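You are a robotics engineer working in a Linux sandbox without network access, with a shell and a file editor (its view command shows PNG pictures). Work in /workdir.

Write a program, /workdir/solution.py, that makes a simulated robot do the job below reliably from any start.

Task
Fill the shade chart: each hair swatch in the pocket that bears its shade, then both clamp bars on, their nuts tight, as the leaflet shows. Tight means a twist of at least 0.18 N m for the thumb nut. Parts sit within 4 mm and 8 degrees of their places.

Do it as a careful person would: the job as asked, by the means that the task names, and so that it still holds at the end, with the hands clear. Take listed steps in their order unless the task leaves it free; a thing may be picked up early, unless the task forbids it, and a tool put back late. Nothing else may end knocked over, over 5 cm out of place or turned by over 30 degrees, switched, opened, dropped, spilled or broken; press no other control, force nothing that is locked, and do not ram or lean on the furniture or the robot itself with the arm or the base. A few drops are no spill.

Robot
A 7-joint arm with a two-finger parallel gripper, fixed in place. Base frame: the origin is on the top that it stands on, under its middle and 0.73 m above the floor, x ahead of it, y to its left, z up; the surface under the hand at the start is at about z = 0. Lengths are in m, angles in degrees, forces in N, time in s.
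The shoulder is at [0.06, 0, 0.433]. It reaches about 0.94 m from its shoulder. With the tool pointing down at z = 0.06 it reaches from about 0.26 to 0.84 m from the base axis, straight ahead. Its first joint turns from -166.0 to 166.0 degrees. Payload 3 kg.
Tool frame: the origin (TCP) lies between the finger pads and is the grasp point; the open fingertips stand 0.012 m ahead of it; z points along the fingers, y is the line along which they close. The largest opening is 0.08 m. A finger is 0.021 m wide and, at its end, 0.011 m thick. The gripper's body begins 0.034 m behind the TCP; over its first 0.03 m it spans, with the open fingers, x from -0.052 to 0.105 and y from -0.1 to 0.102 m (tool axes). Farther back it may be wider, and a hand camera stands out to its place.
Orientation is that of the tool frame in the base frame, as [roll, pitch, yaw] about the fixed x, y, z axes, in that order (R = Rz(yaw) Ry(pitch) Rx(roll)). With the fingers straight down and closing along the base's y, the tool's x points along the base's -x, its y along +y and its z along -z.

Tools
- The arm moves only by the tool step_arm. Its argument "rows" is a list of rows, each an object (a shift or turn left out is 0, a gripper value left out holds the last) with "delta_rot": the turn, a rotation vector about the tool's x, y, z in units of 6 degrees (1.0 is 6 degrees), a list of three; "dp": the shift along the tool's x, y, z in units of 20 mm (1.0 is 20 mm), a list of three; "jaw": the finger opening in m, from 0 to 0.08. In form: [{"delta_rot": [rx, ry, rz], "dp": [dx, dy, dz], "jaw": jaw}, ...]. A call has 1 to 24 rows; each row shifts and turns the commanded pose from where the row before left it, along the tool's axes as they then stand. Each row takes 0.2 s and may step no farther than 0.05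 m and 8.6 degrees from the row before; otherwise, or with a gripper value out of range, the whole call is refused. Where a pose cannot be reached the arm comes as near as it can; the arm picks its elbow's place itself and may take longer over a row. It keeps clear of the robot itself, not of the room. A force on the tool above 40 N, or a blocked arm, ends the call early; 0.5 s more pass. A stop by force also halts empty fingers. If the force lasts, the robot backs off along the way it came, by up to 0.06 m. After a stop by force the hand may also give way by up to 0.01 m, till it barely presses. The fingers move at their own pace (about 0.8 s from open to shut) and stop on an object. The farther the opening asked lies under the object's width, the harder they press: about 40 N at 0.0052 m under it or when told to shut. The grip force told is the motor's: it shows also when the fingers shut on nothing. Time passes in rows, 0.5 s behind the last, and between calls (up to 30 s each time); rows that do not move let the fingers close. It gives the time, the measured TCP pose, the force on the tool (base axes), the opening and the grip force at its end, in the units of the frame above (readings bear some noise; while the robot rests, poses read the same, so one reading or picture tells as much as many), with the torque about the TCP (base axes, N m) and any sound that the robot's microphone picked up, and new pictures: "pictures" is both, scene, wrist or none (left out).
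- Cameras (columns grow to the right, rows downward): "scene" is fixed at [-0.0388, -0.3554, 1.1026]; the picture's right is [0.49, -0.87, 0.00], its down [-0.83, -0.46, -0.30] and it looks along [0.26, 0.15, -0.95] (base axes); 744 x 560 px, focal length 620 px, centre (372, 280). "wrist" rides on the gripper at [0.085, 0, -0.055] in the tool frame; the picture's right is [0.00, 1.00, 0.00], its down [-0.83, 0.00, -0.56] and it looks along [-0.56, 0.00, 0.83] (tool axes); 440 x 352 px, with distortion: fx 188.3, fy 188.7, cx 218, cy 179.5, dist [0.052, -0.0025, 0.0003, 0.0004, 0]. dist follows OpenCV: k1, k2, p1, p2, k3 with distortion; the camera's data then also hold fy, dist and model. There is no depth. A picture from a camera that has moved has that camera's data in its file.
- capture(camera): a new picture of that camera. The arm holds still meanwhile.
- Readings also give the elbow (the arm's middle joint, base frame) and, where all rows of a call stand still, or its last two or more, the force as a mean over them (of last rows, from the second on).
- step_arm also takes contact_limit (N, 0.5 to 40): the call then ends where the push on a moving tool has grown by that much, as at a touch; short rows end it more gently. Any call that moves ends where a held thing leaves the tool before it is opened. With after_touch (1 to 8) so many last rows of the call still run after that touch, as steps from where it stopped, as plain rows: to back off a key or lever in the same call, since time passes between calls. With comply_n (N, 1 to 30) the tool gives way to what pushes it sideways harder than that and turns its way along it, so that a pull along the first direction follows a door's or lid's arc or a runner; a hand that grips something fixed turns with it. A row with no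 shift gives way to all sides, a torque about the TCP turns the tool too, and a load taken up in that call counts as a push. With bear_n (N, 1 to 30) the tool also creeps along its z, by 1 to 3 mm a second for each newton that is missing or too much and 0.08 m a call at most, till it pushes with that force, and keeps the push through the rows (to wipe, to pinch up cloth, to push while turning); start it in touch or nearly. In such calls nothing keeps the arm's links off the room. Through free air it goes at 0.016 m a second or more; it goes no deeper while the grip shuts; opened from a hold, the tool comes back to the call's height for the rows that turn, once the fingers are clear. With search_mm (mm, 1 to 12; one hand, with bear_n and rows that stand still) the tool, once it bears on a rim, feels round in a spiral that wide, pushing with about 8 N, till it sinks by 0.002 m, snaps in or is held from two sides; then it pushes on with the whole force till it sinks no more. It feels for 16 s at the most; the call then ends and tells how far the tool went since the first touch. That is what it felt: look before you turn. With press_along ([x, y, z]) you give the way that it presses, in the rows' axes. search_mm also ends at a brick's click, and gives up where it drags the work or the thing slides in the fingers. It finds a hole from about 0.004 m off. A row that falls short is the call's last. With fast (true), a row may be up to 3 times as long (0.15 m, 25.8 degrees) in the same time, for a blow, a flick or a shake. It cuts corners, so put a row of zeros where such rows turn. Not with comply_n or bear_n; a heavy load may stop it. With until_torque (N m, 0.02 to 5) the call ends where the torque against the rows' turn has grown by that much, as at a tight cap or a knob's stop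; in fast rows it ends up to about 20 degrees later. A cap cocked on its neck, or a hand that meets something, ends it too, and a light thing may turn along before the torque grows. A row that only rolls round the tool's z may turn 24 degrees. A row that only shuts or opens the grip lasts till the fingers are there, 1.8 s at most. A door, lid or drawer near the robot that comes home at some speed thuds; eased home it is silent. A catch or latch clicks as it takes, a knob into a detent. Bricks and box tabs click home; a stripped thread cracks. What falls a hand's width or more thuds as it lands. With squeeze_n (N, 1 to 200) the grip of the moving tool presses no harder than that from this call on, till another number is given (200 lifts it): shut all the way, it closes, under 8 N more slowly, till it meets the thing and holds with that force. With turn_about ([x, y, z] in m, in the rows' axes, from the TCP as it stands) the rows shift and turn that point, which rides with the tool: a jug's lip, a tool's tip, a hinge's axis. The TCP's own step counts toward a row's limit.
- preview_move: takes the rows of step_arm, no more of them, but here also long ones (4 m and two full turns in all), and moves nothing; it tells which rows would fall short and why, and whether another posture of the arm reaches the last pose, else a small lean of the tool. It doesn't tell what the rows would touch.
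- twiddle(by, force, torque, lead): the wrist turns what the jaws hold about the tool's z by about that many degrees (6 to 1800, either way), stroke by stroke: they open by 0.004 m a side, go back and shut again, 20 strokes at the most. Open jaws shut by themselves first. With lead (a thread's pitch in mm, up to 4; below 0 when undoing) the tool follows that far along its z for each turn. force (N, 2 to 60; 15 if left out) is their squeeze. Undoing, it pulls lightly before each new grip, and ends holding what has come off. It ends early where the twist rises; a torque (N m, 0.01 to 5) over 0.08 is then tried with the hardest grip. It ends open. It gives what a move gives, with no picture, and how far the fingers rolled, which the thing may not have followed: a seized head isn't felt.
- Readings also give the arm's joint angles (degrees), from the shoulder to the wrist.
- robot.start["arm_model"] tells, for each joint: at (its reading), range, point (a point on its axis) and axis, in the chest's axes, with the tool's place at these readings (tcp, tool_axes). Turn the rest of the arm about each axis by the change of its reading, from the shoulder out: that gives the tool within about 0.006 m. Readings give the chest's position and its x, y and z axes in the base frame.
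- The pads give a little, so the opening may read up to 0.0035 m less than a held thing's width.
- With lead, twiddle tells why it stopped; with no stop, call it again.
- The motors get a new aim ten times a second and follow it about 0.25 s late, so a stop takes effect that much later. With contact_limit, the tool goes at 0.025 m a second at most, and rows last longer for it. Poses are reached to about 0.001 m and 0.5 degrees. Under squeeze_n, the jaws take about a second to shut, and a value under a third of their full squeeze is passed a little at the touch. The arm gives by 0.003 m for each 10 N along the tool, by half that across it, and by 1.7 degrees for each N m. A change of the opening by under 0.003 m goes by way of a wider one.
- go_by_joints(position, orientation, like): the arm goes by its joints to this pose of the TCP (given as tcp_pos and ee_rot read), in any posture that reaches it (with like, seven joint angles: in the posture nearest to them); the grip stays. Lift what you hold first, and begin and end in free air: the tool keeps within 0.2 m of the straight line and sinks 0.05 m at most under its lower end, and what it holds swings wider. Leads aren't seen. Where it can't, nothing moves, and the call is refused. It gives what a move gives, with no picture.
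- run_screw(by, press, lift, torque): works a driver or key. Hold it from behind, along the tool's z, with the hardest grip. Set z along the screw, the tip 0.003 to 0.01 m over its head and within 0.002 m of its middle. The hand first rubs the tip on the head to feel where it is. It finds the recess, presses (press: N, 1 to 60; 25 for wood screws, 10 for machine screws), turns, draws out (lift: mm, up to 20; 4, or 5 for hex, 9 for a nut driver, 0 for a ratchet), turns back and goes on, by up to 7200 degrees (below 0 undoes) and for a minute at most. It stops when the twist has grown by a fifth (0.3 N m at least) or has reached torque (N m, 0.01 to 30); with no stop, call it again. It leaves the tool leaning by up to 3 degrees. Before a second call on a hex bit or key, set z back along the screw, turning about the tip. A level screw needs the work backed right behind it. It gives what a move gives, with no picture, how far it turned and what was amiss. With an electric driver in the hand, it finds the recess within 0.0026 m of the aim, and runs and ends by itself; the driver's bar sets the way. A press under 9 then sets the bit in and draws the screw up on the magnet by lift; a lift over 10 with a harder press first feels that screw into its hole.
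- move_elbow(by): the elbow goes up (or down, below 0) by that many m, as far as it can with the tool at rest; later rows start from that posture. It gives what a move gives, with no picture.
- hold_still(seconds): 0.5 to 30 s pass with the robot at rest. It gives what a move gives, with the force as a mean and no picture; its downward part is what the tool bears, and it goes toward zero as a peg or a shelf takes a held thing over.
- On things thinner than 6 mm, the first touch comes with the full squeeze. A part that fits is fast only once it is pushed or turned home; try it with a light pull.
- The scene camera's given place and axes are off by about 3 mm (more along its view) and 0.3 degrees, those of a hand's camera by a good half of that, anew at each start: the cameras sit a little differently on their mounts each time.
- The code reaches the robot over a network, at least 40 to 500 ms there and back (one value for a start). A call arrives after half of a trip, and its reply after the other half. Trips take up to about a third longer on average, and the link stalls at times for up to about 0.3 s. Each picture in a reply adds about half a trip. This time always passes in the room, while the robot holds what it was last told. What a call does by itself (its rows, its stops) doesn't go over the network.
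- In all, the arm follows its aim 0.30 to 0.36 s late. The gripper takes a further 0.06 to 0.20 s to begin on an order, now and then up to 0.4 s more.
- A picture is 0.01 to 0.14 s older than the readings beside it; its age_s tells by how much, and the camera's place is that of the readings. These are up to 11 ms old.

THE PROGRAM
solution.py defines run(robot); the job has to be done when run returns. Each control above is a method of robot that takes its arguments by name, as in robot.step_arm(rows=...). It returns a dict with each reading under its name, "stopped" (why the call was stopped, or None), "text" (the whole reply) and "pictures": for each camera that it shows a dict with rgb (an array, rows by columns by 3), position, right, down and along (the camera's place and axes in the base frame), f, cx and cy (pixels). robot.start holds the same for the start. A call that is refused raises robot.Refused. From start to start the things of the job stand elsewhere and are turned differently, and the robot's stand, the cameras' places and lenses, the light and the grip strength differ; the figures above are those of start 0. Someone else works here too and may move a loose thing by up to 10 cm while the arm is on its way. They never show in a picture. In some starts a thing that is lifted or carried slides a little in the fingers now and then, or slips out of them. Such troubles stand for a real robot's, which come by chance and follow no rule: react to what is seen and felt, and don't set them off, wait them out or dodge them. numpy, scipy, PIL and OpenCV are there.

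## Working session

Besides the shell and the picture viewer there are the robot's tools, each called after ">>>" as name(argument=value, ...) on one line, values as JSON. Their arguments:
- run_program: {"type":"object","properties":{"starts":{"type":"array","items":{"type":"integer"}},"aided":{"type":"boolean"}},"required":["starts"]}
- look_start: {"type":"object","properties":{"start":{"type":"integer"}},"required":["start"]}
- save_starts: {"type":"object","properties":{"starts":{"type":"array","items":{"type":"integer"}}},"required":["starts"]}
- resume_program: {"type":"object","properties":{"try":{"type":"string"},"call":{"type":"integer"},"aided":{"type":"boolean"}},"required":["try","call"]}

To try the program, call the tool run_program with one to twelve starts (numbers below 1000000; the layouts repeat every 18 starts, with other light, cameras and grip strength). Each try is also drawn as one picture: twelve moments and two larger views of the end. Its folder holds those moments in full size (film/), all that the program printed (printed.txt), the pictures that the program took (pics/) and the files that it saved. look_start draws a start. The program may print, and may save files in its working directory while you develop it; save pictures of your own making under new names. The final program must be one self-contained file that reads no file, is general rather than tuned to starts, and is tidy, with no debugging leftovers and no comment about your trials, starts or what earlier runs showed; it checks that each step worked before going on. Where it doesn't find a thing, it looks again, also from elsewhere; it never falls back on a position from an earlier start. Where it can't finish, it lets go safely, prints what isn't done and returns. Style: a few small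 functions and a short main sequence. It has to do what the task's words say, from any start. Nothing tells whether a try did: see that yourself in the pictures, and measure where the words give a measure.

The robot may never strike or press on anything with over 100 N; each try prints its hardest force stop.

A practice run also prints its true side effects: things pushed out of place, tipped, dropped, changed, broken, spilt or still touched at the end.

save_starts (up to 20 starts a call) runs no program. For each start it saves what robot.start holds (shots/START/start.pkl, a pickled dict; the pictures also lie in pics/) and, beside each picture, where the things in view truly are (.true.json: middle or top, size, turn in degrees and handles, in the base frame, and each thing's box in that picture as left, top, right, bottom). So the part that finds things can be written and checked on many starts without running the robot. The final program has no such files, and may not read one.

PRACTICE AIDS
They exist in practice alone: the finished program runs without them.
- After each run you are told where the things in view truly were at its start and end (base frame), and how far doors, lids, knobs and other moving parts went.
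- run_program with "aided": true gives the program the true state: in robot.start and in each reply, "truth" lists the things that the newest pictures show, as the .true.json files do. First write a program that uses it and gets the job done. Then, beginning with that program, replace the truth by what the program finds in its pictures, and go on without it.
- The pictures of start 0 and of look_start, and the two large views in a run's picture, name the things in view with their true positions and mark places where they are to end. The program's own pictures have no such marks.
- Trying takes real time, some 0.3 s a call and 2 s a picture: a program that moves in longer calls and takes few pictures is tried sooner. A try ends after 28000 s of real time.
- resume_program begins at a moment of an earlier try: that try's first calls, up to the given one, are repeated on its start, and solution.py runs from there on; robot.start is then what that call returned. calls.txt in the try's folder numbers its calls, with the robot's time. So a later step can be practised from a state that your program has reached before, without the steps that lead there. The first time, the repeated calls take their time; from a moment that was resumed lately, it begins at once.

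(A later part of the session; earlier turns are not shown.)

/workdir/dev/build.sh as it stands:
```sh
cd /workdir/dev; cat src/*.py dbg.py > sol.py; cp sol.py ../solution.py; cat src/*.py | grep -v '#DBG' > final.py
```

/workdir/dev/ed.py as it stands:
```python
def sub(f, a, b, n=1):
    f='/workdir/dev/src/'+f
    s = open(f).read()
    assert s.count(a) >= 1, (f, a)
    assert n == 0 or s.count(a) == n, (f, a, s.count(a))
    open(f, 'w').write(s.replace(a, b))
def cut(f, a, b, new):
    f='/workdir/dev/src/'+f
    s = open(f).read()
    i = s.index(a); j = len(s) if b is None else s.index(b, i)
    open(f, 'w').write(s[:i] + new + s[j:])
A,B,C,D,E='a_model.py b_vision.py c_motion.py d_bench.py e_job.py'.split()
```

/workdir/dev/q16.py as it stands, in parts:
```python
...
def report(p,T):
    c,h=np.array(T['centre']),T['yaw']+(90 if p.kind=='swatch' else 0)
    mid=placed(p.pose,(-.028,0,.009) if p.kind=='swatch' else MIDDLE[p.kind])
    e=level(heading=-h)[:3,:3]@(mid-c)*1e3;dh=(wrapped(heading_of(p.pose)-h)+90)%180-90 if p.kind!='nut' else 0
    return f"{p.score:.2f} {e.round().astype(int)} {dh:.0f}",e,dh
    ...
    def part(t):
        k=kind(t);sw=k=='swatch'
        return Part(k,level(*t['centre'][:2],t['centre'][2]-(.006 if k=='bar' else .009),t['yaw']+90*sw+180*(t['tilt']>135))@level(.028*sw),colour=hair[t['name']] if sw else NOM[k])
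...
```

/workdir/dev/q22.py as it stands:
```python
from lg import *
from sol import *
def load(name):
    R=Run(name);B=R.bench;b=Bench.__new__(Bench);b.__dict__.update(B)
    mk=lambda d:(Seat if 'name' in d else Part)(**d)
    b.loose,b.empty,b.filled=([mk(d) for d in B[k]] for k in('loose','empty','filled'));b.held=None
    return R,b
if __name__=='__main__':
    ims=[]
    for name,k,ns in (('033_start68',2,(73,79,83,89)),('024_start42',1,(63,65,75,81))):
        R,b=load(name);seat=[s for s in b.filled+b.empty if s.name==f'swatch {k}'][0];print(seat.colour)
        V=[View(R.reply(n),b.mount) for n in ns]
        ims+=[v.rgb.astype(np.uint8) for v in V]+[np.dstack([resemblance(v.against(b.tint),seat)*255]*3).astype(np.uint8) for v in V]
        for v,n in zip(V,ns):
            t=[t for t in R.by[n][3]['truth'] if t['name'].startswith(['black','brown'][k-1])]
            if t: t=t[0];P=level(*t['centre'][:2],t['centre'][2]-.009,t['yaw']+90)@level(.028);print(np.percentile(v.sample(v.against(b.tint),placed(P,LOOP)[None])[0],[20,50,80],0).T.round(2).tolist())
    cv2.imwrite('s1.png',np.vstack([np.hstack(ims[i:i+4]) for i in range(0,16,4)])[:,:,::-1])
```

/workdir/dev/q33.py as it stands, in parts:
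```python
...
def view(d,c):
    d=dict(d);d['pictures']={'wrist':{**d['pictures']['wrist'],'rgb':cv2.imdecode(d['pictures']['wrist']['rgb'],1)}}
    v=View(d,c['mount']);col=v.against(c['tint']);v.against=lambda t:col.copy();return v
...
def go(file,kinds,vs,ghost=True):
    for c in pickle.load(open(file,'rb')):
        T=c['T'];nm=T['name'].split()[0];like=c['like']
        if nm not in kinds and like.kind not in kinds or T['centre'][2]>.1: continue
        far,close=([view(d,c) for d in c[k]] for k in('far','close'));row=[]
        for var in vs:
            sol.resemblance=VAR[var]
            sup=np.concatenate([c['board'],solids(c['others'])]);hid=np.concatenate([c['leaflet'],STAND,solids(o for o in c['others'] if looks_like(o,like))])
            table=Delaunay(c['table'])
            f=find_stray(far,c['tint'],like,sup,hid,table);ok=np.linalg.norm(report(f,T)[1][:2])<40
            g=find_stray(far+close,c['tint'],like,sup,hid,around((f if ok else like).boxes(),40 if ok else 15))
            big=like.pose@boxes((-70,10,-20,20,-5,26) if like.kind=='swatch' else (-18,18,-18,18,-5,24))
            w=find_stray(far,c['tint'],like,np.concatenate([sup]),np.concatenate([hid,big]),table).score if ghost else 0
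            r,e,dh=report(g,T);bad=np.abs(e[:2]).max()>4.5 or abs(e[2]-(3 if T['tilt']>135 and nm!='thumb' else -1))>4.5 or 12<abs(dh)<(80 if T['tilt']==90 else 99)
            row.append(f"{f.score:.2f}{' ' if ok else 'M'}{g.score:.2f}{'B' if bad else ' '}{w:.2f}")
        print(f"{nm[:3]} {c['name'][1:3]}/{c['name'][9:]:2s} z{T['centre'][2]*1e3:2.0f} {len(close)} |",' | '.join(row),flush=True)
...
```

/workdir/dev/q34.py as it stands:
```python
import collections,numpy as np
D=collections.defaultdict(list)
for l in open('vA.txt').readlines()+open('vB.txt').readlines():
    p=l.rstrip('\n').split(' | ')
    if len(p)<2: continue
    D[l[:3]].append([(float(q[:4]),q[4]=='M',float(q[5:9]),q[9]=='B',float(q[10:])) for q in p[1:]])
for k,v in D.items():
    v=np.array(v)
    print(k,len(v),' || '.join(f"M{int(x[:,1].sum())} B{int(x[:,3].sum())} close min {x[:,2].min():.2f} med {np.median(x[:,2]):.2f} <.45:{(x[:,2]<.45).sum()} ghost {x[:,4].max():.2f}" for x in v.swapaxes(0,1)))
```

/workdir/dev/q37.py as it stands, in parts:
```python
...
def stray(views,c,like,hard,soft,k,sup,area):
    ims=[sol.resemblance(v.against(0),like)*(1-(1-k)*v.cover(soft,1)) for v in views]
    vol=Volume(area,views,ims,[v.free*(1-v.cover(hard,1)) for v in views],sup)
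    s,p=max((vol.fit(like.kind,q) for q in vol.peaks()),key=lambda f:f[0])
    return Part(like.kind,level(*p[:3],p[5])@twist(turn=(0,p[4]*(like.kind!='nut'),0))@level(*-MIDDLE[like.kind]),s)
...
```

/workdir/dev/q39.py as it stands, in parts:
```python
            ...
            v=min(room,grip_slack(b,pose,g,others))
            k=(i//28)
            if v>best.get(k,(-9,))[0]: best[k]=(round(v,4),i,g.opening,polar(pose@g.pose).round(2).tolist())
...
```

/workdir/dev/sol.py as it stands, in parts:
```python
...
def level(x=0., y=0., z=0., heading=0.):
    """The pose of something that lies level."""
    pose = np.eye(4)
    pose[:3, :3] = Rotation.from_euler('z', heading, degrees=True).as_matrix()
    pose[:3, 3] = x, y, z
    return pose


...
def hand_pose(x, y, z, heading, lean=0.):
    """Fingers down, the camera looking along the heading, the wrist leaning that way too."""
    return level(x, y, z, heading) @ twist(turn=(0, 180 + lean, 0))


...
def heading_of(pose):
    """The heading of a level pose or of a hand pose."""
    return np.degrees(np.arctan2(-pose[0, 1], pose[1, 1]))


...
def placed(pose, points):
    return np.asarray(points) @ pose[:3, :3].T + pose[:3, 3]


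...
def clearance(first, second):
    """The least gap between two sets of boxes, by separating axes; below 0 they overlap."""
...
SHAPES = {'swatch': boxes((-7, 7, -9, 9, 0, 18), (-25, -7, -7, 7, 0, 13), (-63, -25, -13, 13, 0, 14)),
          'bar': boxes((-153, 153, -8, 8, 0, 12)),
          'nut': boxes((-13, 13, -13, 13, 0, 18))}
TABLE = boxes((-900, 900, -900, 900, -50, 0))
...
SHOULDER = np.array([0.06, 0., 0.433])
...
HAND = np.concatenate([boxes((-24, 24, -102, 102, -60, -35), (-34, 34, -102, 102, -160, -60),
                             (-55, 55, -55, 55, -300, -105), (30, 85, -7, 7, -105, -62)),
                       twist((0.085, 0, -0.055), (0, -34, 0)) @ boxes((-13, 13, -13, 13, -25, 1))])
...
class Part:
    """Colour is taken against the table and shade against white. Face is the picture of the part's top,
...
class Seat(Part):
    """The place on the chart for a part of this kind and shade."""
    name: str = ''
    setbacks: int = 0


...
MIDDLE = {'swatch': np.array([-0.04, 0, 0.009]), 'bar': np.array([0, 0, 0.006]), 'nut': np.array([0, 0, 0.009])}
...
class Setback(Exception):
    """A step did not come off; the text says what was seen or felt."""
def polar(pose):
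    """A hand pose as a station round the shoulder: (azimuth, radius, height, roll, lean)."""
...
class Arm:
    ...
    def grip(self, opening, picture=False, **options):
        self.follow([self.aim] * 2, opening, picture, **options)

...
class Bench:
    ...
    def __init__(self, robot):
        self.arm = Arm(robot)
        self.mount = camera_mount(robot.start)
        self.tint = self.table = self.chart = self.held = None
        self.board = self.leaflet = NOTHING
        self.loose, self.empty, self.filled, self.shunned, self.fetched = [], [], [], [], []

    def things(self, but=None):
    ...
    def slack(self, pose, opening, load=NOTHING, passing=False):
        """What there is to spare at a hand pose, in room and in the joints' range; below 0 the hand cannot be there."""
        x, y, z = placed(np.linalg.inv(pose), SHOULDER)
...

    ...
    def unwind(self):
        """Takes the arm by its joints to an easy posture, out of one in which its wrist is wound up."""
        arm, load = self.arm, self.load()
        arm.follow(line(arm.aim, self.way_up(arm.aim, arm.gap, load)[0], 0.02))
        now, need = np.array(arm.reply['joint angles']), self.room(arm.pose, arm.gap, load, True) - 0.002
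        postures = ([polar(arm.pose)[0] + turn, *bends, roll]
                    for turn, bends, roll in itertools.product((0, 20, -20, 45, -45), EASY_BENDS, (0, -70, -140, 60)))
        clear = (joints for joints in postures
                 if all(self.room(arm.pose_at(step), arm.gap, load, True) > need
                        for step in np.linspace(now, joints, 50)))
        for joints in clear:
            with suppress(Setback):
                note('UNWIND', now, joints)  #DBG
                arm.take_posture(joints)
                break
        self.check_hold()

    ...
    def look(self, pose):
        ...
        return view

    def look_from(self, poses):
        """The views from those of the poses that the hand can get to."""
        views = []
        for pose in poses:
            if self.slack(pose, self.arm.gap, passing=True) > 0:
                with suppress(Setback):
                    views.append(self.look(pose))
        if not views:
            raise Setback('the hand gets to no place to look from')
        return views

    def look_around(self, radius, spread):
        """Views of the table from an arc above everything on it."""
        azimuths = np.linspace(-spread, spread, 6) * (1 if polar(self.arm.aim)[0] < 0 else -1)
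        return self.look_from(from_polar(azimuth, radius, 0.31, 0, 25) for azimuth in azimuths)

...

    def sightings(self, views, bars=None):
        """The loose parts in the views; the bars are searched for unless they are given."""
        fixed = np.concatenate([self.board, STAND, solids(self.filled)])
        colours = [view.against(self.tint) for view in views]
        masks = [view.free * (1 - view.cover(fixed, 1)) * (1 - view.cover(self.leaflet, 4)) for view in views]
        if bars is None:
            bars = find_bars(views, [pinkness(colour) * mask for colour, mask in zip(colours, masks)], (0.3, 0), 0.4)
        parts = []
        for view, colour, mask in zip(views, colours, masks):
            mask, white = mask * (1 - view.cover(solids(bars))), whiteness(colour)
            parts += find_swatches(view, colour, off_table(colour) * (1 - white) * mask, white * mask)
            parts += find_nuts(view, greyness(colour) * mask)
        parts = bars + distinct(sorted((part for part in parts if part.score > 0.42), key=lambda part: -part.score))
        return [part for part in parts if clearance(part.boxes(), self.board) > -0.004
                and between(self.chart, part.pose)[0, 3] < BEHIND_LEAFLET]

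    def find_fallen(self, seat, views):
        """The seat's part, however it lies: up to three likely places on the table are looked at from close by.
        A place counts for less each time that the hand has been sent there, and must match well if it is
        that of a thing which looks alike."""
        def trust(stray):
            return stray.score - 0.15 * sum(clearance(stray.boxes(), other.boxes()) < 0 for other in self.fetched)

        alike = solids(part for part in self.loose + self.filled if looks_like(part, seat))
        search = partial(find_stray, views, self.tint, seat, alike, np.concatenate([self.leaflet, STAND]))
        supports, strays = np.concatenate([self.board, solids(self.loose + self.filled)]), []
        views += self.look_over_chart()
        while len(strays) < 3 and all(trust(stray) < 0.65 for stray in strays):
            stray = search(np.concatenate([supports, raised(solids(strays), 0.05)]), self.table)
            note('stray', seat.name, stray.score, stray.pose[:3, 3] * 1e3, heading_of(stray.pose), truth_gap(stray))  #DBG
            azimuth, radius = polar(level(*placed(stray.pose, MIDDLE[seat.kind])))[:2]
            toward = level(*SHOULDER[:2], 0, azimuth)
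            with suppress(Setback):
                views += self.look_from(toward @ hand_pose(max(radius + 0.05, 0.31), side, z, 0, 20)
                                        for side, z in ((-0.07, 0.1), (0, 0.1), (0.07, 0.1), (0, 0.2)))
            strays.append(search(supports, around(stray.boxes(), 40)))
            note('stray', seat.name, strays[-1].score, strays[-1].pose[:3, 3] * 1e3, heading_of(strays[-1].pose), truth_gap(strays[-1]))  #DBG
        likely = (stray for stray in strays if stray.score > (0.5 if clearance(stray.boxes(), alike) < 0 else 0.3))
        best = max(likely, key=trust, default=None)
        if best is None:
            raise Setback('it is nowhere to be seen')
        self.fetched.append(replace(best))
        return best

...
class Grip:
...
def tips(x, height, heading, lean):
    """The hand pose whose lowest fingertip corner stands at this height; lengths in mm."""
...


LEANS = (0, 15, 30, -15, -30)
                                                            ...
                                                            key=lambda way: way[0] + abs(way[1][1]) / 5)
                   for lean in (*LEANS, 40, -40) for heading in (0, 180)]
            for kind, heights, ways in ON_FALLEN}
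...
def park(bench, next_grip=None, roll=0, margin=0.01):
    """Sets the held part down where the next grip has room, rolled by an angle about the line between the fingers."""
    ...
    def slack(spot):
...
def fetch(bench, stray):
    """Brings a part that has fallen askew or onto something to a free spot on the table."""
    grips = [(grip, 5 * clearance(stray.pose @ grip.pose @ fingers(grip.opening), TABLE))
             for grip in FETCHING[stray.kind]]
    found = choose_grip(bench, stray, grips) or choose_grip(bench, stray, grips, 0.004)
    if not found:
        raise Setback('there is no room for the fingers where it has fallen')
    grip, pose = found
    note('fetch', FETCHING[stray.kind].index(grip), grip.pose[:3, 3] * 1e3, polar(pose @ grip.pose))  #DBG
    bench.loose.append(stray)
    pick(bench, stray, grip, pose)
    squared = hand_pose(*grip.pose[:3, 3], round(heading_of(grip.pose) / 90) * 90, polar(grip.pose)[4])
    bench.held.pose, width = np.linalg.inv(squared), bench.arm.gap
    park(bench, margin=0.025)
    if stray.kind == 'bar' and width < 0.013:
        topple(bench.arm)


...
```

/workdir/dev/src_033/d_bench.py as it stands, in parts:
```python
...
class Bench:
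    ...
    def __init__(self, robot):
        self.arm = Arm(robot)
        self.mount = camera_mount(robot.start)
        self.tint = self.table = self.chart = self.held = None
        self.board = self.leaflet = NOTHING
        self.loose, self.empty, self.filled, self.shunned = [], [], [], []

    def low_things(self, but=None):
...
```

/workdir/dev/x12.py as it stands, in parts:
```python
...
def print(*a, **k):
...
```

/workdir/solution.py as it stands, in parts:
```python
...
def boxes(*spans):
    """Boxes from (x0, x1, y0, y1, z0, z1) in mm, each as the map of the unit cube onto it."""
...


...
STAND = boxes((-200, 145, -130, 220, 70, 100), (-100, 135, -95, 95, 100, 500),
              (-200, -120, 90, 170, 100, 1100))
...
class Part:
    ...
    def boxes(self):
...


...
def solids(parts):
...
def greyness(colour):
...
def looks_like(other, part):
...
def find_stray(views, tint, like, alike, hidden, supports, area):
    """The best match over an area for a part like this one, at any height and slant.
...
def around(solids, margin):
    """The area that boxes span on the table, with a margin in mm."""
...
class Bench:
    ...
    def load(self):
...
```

View /workdir/dev/s1.png

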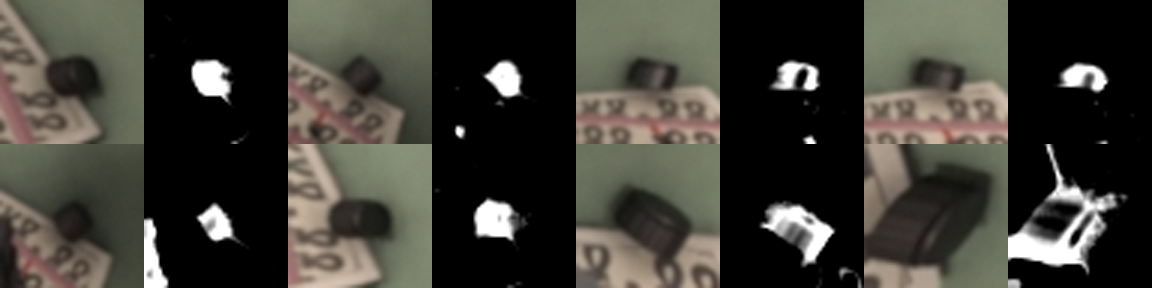

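```bash
cd /workdir/dev; python - <<'E'
from sol import *
for lean in (-25,-30,-35,-40,40):
    print(lean,[round(clearance(tips(0,h,0,lean)@HAND,TABLE)*1e3,1) for h in (1,2,5,8,11)])
E
python - <<'E'
from ed import *
sub(A,'''    """The place on the chart for a part of this kind and shade."""
    name: str = ''
    setbacks: int = 0
''','''    """The place on the chart for a part of this kind and shade; sought are the strays that were taken for its part."""
    name: str = ''
    setbacks: int = 0
    sought: tuple = ()
''')
sub(D,'''        self.loose, self.empty, self.filled, self.shunned, self.fetched = [], [], [], [], []
''','''        self.loose, self.empty, self.filled, self.shunned = [], [], [], []
''')
sub(D,'for other in self.fetched)','for other in seat.sought)')
sub(D,'''        self.fetched.append(replace(best))
''','''        seat.sought += (replace(best),)
''')
cut(D,'    def look_from(self, poses):','    def look_around','''    def look_from(self, poses, most=6):
        """The views from the first of the poses that the hand can get to."""
        views = []
        for pose in poses:
            if len(views) < most and self.slack(pose, self.arm.gap, passing=True) > 0:
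                with suppress(Setback):
                    views.append(self.look(pose))
        if not views:
            raise Setback('the hand gets to no place to look from')
        return views

''')
cut(D,"            azimuth, radius = polar(level(*placed(stray.pose, MIDDLE[seat.kind])))[:2]\n","            strays.append(",'''            with suppress(Setback):
                views += self.look_closely(placed(stray.pose, MIDDLE[seat.kind]))
''')
sub(D,'''    def sightings(self''','''    def look_closely(self, point):
        """Views of a point from above, or from the robot's side of it where there is no room above."""
        azimuth, radius = polar(level(*point))[:2]
        toward = level(*SHOULDER[:2], 0, azimuth)
        return self.look_from((toward @ hand_pose(max(radius + ahead, 0.31), side, z, 0, lean)
                               for ahead, lean in ((0.05, 20), (-0.05, -5))
                               for side, z in ((-0.07, 0.1), (0, 0.1), (0.07, 0.1), (0, 0.2))), 4)

    def sightings(self''')
sub(E,'''    squared = hand_pose(*grip.pose[:3, 3], round(heading_of(grip.pose) / 90) * 90, polar(grip.pose)[4])
''','''    squared = hand_pose(*grip.pose[:3, 3], round(heading_of(grip.pose) / 90) * 90, max(polar(grip.pose)[4], -30))
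''')
E
sed -n '/def find_fallen/,/def locate_chart/p' src/d_bench.py
```

```text
-25 [np.float64(18.6), np.float64(19.6), np.float64(22.6), np.float64(25.6), np.float64(28.6)]
-30 [np.float64(9.7), np.float64(10.7), np.float64(13.7), np.float64(16.7), np.float64(19.7)]
-35 [np.float64(0.7), np.float64(1.7), np.float64(4.7), np.float64(7.7), np.float64(10.7)]
-40 [np.float64(-8.3), np.float64(-7.3), np.float64(-4.3), np.float64(-1.3), np.float64(1.7)]
40 [np.float64(28.3), np.float64(29.3), np.float64(32.3), np.float64(35.3), np.float64(38.3)]
    def find_fallen(self, seat, views):
        """The seat's part, however it lies: up to three likely places on the table are looked at from close by.
        A place counts for less each time that the hand has been sent there, and must match well if it is
        that of a thing which looks alike."""
        def trust(stray):
            return stray.score - 0.15 * sum(clearance(stray.boxes(), other.boxes()) < 0 for other in seat.sought)

        alike = solids(part for part in self.loose + self.filled if looks_like(part, seat))
        search = partial(find_stray, views, self.tint, seat, alike, np.concatenate([self.leaflet, STAND]))
        supports, strays = np.concatenate([self.board, solids(self.loose + self.filled)]), []
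        views += self.look_over_chart()
        while len(strays) < 3 and all(trust(stray) < 0.65 for stray in strays):
            stray = search(np.concatenate([supports, raised(solids(strays), 0.05)]), self.table)
            note('stray', seat.name, stray.score, stray.pose[:3, 3] * 1e3, heading_of(stray.pose), truth_gap(stray))  #DBG
            with suppress(Setback):
                views += self.look_closely(placed(stray.pose, MIDDLE[seat.kind]))
            strays.append(search(supports, around(stray.boxes(), 40)))
            note('stray', seat.name, strays[-1].score, strays[-1].pose[:3, 3] * 1e3, heading_of(strays[-1].pose), truth_gap(strays[-1]))  #DBG
        likely = (stray for stray in strays if stray.score > (0.5 if clearance(stray.boxes(), alike) < 0 else 0.3))
        best = max(likely, key=trust, default=None)
        if best is None:
            raise Setback('it is nowhere to be seen')
        seat.sought += (replace(best),)
        return best

    def locate_chart(self):
```

```bash
cd /workdir/dev; sh build.sh; cp final_039.py ../solution.py; cat > q40.py <<'E'
from q33 import *
BIG=(-18,18,-18,18,-5,24)
for c in pickle.load(open(sys.argv[1],'rb')):
    T,like=c['T'],c['like']
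    if like.kind!='nut' or T['centre'][2]>.1: continue
    far,close=([view(d,c) for d in c[k]] for k in('far','close'));row=[]
    for k in (.3,.4,.5):
        sol.resemblance=lambda colour,part:greyness(colour+np.float32([k,0,0]))
        sup=np.concatenate([c['board'],solids(c['others'])]);hard=np.concatenate([c['leaflet'],STAND])
        soft=solids(o for o in c['others'] if looks_like(o,like));table=Delaunay(c['table'])
        f=find_stray(far,0,like,soft,hard,sup,table);ok=np.linalg.norm(report(f,T)[1][:2])<20
        g=find_stray(far+close,0,like,soft,hard,sup,around((f if ok else like).boxes(),40 if ok else 10))
        w=find_stray(far,0,like,soft,np.concatenate([hard,like.pose@boxes(BIG)]),sup,table).score if ok else f.score
        r,e,dh=report(g,T);bad=np.abs(e[:2]).max()>4.5 or abs(e[2]+1)>4.5
        row.append(f"{f.score:.2f}{' ' if ok else 'M'}{g.score:.2f}{'B' if bad else ' '}{w:.2f}")
    print(f"thu {c['name'][1:3]}/{c['name'][9:]:2s} z{T['centre'][2]*1e3:2.0f} {len(close)} |",' | '.join(row),flush=True)
E
(timeout 560 python q40.py cA.pkl > vA.txt 2>eA.txt & timeout 560 python q40.py cB.pkl > vB.txt 2>eB.txt; wait); cat eA.txt eB.txt | tail; cat vA.txt vB.txt; python q34.py
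```

```text
thu 21/19 z19 3 | 0.77 0.79 0.45 | 0.73 0.65 0.40 | 0.65 0.48 0.39
thu 21/19 z13 1 | 0.45M0.60 0.45 | 0.44 0.57 0.40 | 0.42 0.53 0.39
thu 21/20 z13 3 | 0.79 0.64B0.51 | 0.78 0.53B0.44 | 0.74 0.42B0.37
thu 21/21 z19 3 | 0.84 0.89 0.46 | 0.81 0.88B0.41 | 0.77 0.85 0.40
thu 21/21 z25 3 | 0.69 0.79B0.46 | 0.68 0.77B0.43 | 0.67 0.75 0.39
thu 21/22 z19 3 | 0.80 0.87 0.42 | 0.79 0.87 0.35 | 0.77 0.87 0.34
thu 21/22 z19 3 | 0.66 0.71 0.44 | 0.63 0.69 0.44 | 0.61 0.70 0.44
thu 21/23 z31 3 | 0.47M0.33B0.47 | 0.48M0.29B0.48 | 0.46M0.26B0.46
thu 21/23 z31 3 | 0.52 0.53 0.43 | 0.53 0.55 0.43 | 0.73 0.75 0.44
thu 21/24 z19 1 | 0.82 0.86B0.43 | 0.80 0.84B0.43 | 0.76 0.82 0.43
thu 21/24 z31 3 | 0.77 0.80B0.42 | 0.76 0.82B0.39 | 0.74 0.81B0.38
thu 21/34 z13 0 | 0.58M0.34 0.58 | 0.58M0.34 0.58 | 0.55M0.33 0.55
thu 21/34 z19 3 | 0.78 0.84 0.58 | 0.75 0.80 0.58 | 0.70 0.73 0.55
thu 21/7  z19 3 | 0.69 0.68 0.43 | 0.65 0.59 0.40 | 0.62 0.49 0.36
thu 21/7  z 9 0 | 0.43M0.31 0.43 | 0.40M0.21 0.40 | 0.36M0.14 0.36
thu 22/22 z24 4 | 0.54 0.63B0.40 | 0.45 0.56B0.43 | 0.37M0.48B0.37
thu 24/40 z50 4 | 0.79 0.81 0.43 | 0.78 0.79 0.40 | 0.76 0.76 0.37
thu 24/42 z50 4 | 0.88 0.94 0.42 | 0.87 0.92 0.39 | 0.86 0.88 0.48
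thu 24/45 z19 4 | 0.55 0.59B0.45 | 0.53 0.57B0.43 | 0.51 0.55B0.38
thu 33/67 z19 2 | 0.87 0.90B0.44 | 0.87 0.88B0.41 | 0.85 0.84B0.44
thu 33/68 z31 4 | 0.68 0.72B0.42 | 0.66 0.71 0.42 | 0.64 0.71 0.42
thu 33/69 z13 4 | 0.60 0.69 0.42 | 0.61 0.69 0.40 | 0.61 0.69 0.39
thu 33/71 z31 4 | 0.79 0.84B0.48 | 0.78 0.78B0.44 | 0.76 0.71 0.43
thu 36/68 z 9 4 | 0.58 0.64B0.44 | 0.57 0.62B0.41 | 0.56 0.59B0.38
thu 36/68 z 9 0 | 0.48 0.50B0.44 | 0.48 0.51B0.43 | 0.48 0.50B0.39
thu 36/72 z31 4 | 0.50 0.55 0.42 | 0.51 0.56 0.39 | 0.51 0.56 0.38
thu 26 M4 B12 close min 0.31 med 0.70 <.45:3 ghost 0.58 || M3 B12 close min 0.21 med 0.67 <.45:3 ghost 0.58 || M4 B8 close min 0.14 med 0.69 <.45:4 ghost 0.55
```

```bash
cd /workdir/dev; python - <<'E'
from ed import *
sub(E,"for lean in (*LEANS, 40, -40) for heading","for lean in (*LEANS, 40, -35, -40) for heading")
E
sh build.sh; cp final_039.py ../solution.py; sed -i 's/k=(i\/\/28)/k=(i\/\/32)/' q39.py; python q39.py 2>&1 | head -3 | sed 's/np.float64//g'; python - <<'E'
from q22 import *
import sol
R,b=load('044_start83');b.shunned=[];b.loose=[p for p in b.loose if p.pose[1,3]<0]
b.table=around([b.board[0],*solids(b.loose),level(.4,.39)@SHAPES['nut'][0],level(.5,.29)@SHAPES['nut'][0]],20)
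class A:
    pose=hand_pose(.5185,.119,.03,-15,-40);gap=.02;aim=pose
    def lower(s,*a):pass
    def grip(s,*a):pass
b.arm=A();b.go=lambda g:print('go',polar(g).round(3))
for lean in(-40,-30):
    b.held=Part('nut',np.linalg.inv(hand_pose(*tips(0,11,0,-40)[:3,3],0,lean)))
    try: park(b,margin=.025)
    except Setback as e: print(lean,e)
E
python h1.py 0 3 16 2>&1 | tail -5 | cut -c1-200
```

```text
leaflet foot [0.24 0.01 0.13]
0.004 {0: ((-0.0047), 16, 0.036, [14.55, 0.47, 0.02, -29.55, -0.0]), 1: ((-0.0017), 49, 0.036, [14.55, 0.47, 0.02, 150.45, -0.0]), 2: ((0.0005), 94, 0.036, [14.55, 0.47, 0.03, -29.55, -40.0]), 3: ((0.0035), 127, 0.036, [14.55, 0.47, 0.03, -29.55, -40.0])} 5.628733396530151
0.0065 {0: ((-0.0022), 17, 0.036, [14.55, 0.47, 0.02, 150.45, -0.0]), 1: ((-0.0), 58, 0.036, [14.55, 0.47, 0.03, 150.45, 40.0]), 2: ((0.003), 95, 0.036, [14.55, 0.47, 0.03, -29.55, -40.0]), 3: (0.006, 126, 0.036, [14.55, 0.47, 0.03, -29.55, -40.0])} 6.340446472167969
-40 there is no room to set it down
go [ 24.     0.42   0.05 -30.   -30.  ]
0 mb7 ms15 ms29 (0,180) (20,130) | 9 2575 40
3 ms0 ms0 ms11 (0,180) (20,130) | 11 2524 38
16 ms21 ms0 ms14 ms14 (0,180) (20,90) | 14 2754 53
```

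```bash
cd /workdir/dev; python - <<'E'
from ed import *
sub(E,"for lean in (*LEANS, 40, -35, -40) for heading","for lean in (*LEANS, 40, -40) for heading")
E
sh build.sh; awk 'length>120' final.py | wc -l; sed -i "s/> 2600/> 3300/; s/> 4200/> 3600/" x12.py; cat sol.py x12.py > ../solution.py
```

```text
0
```

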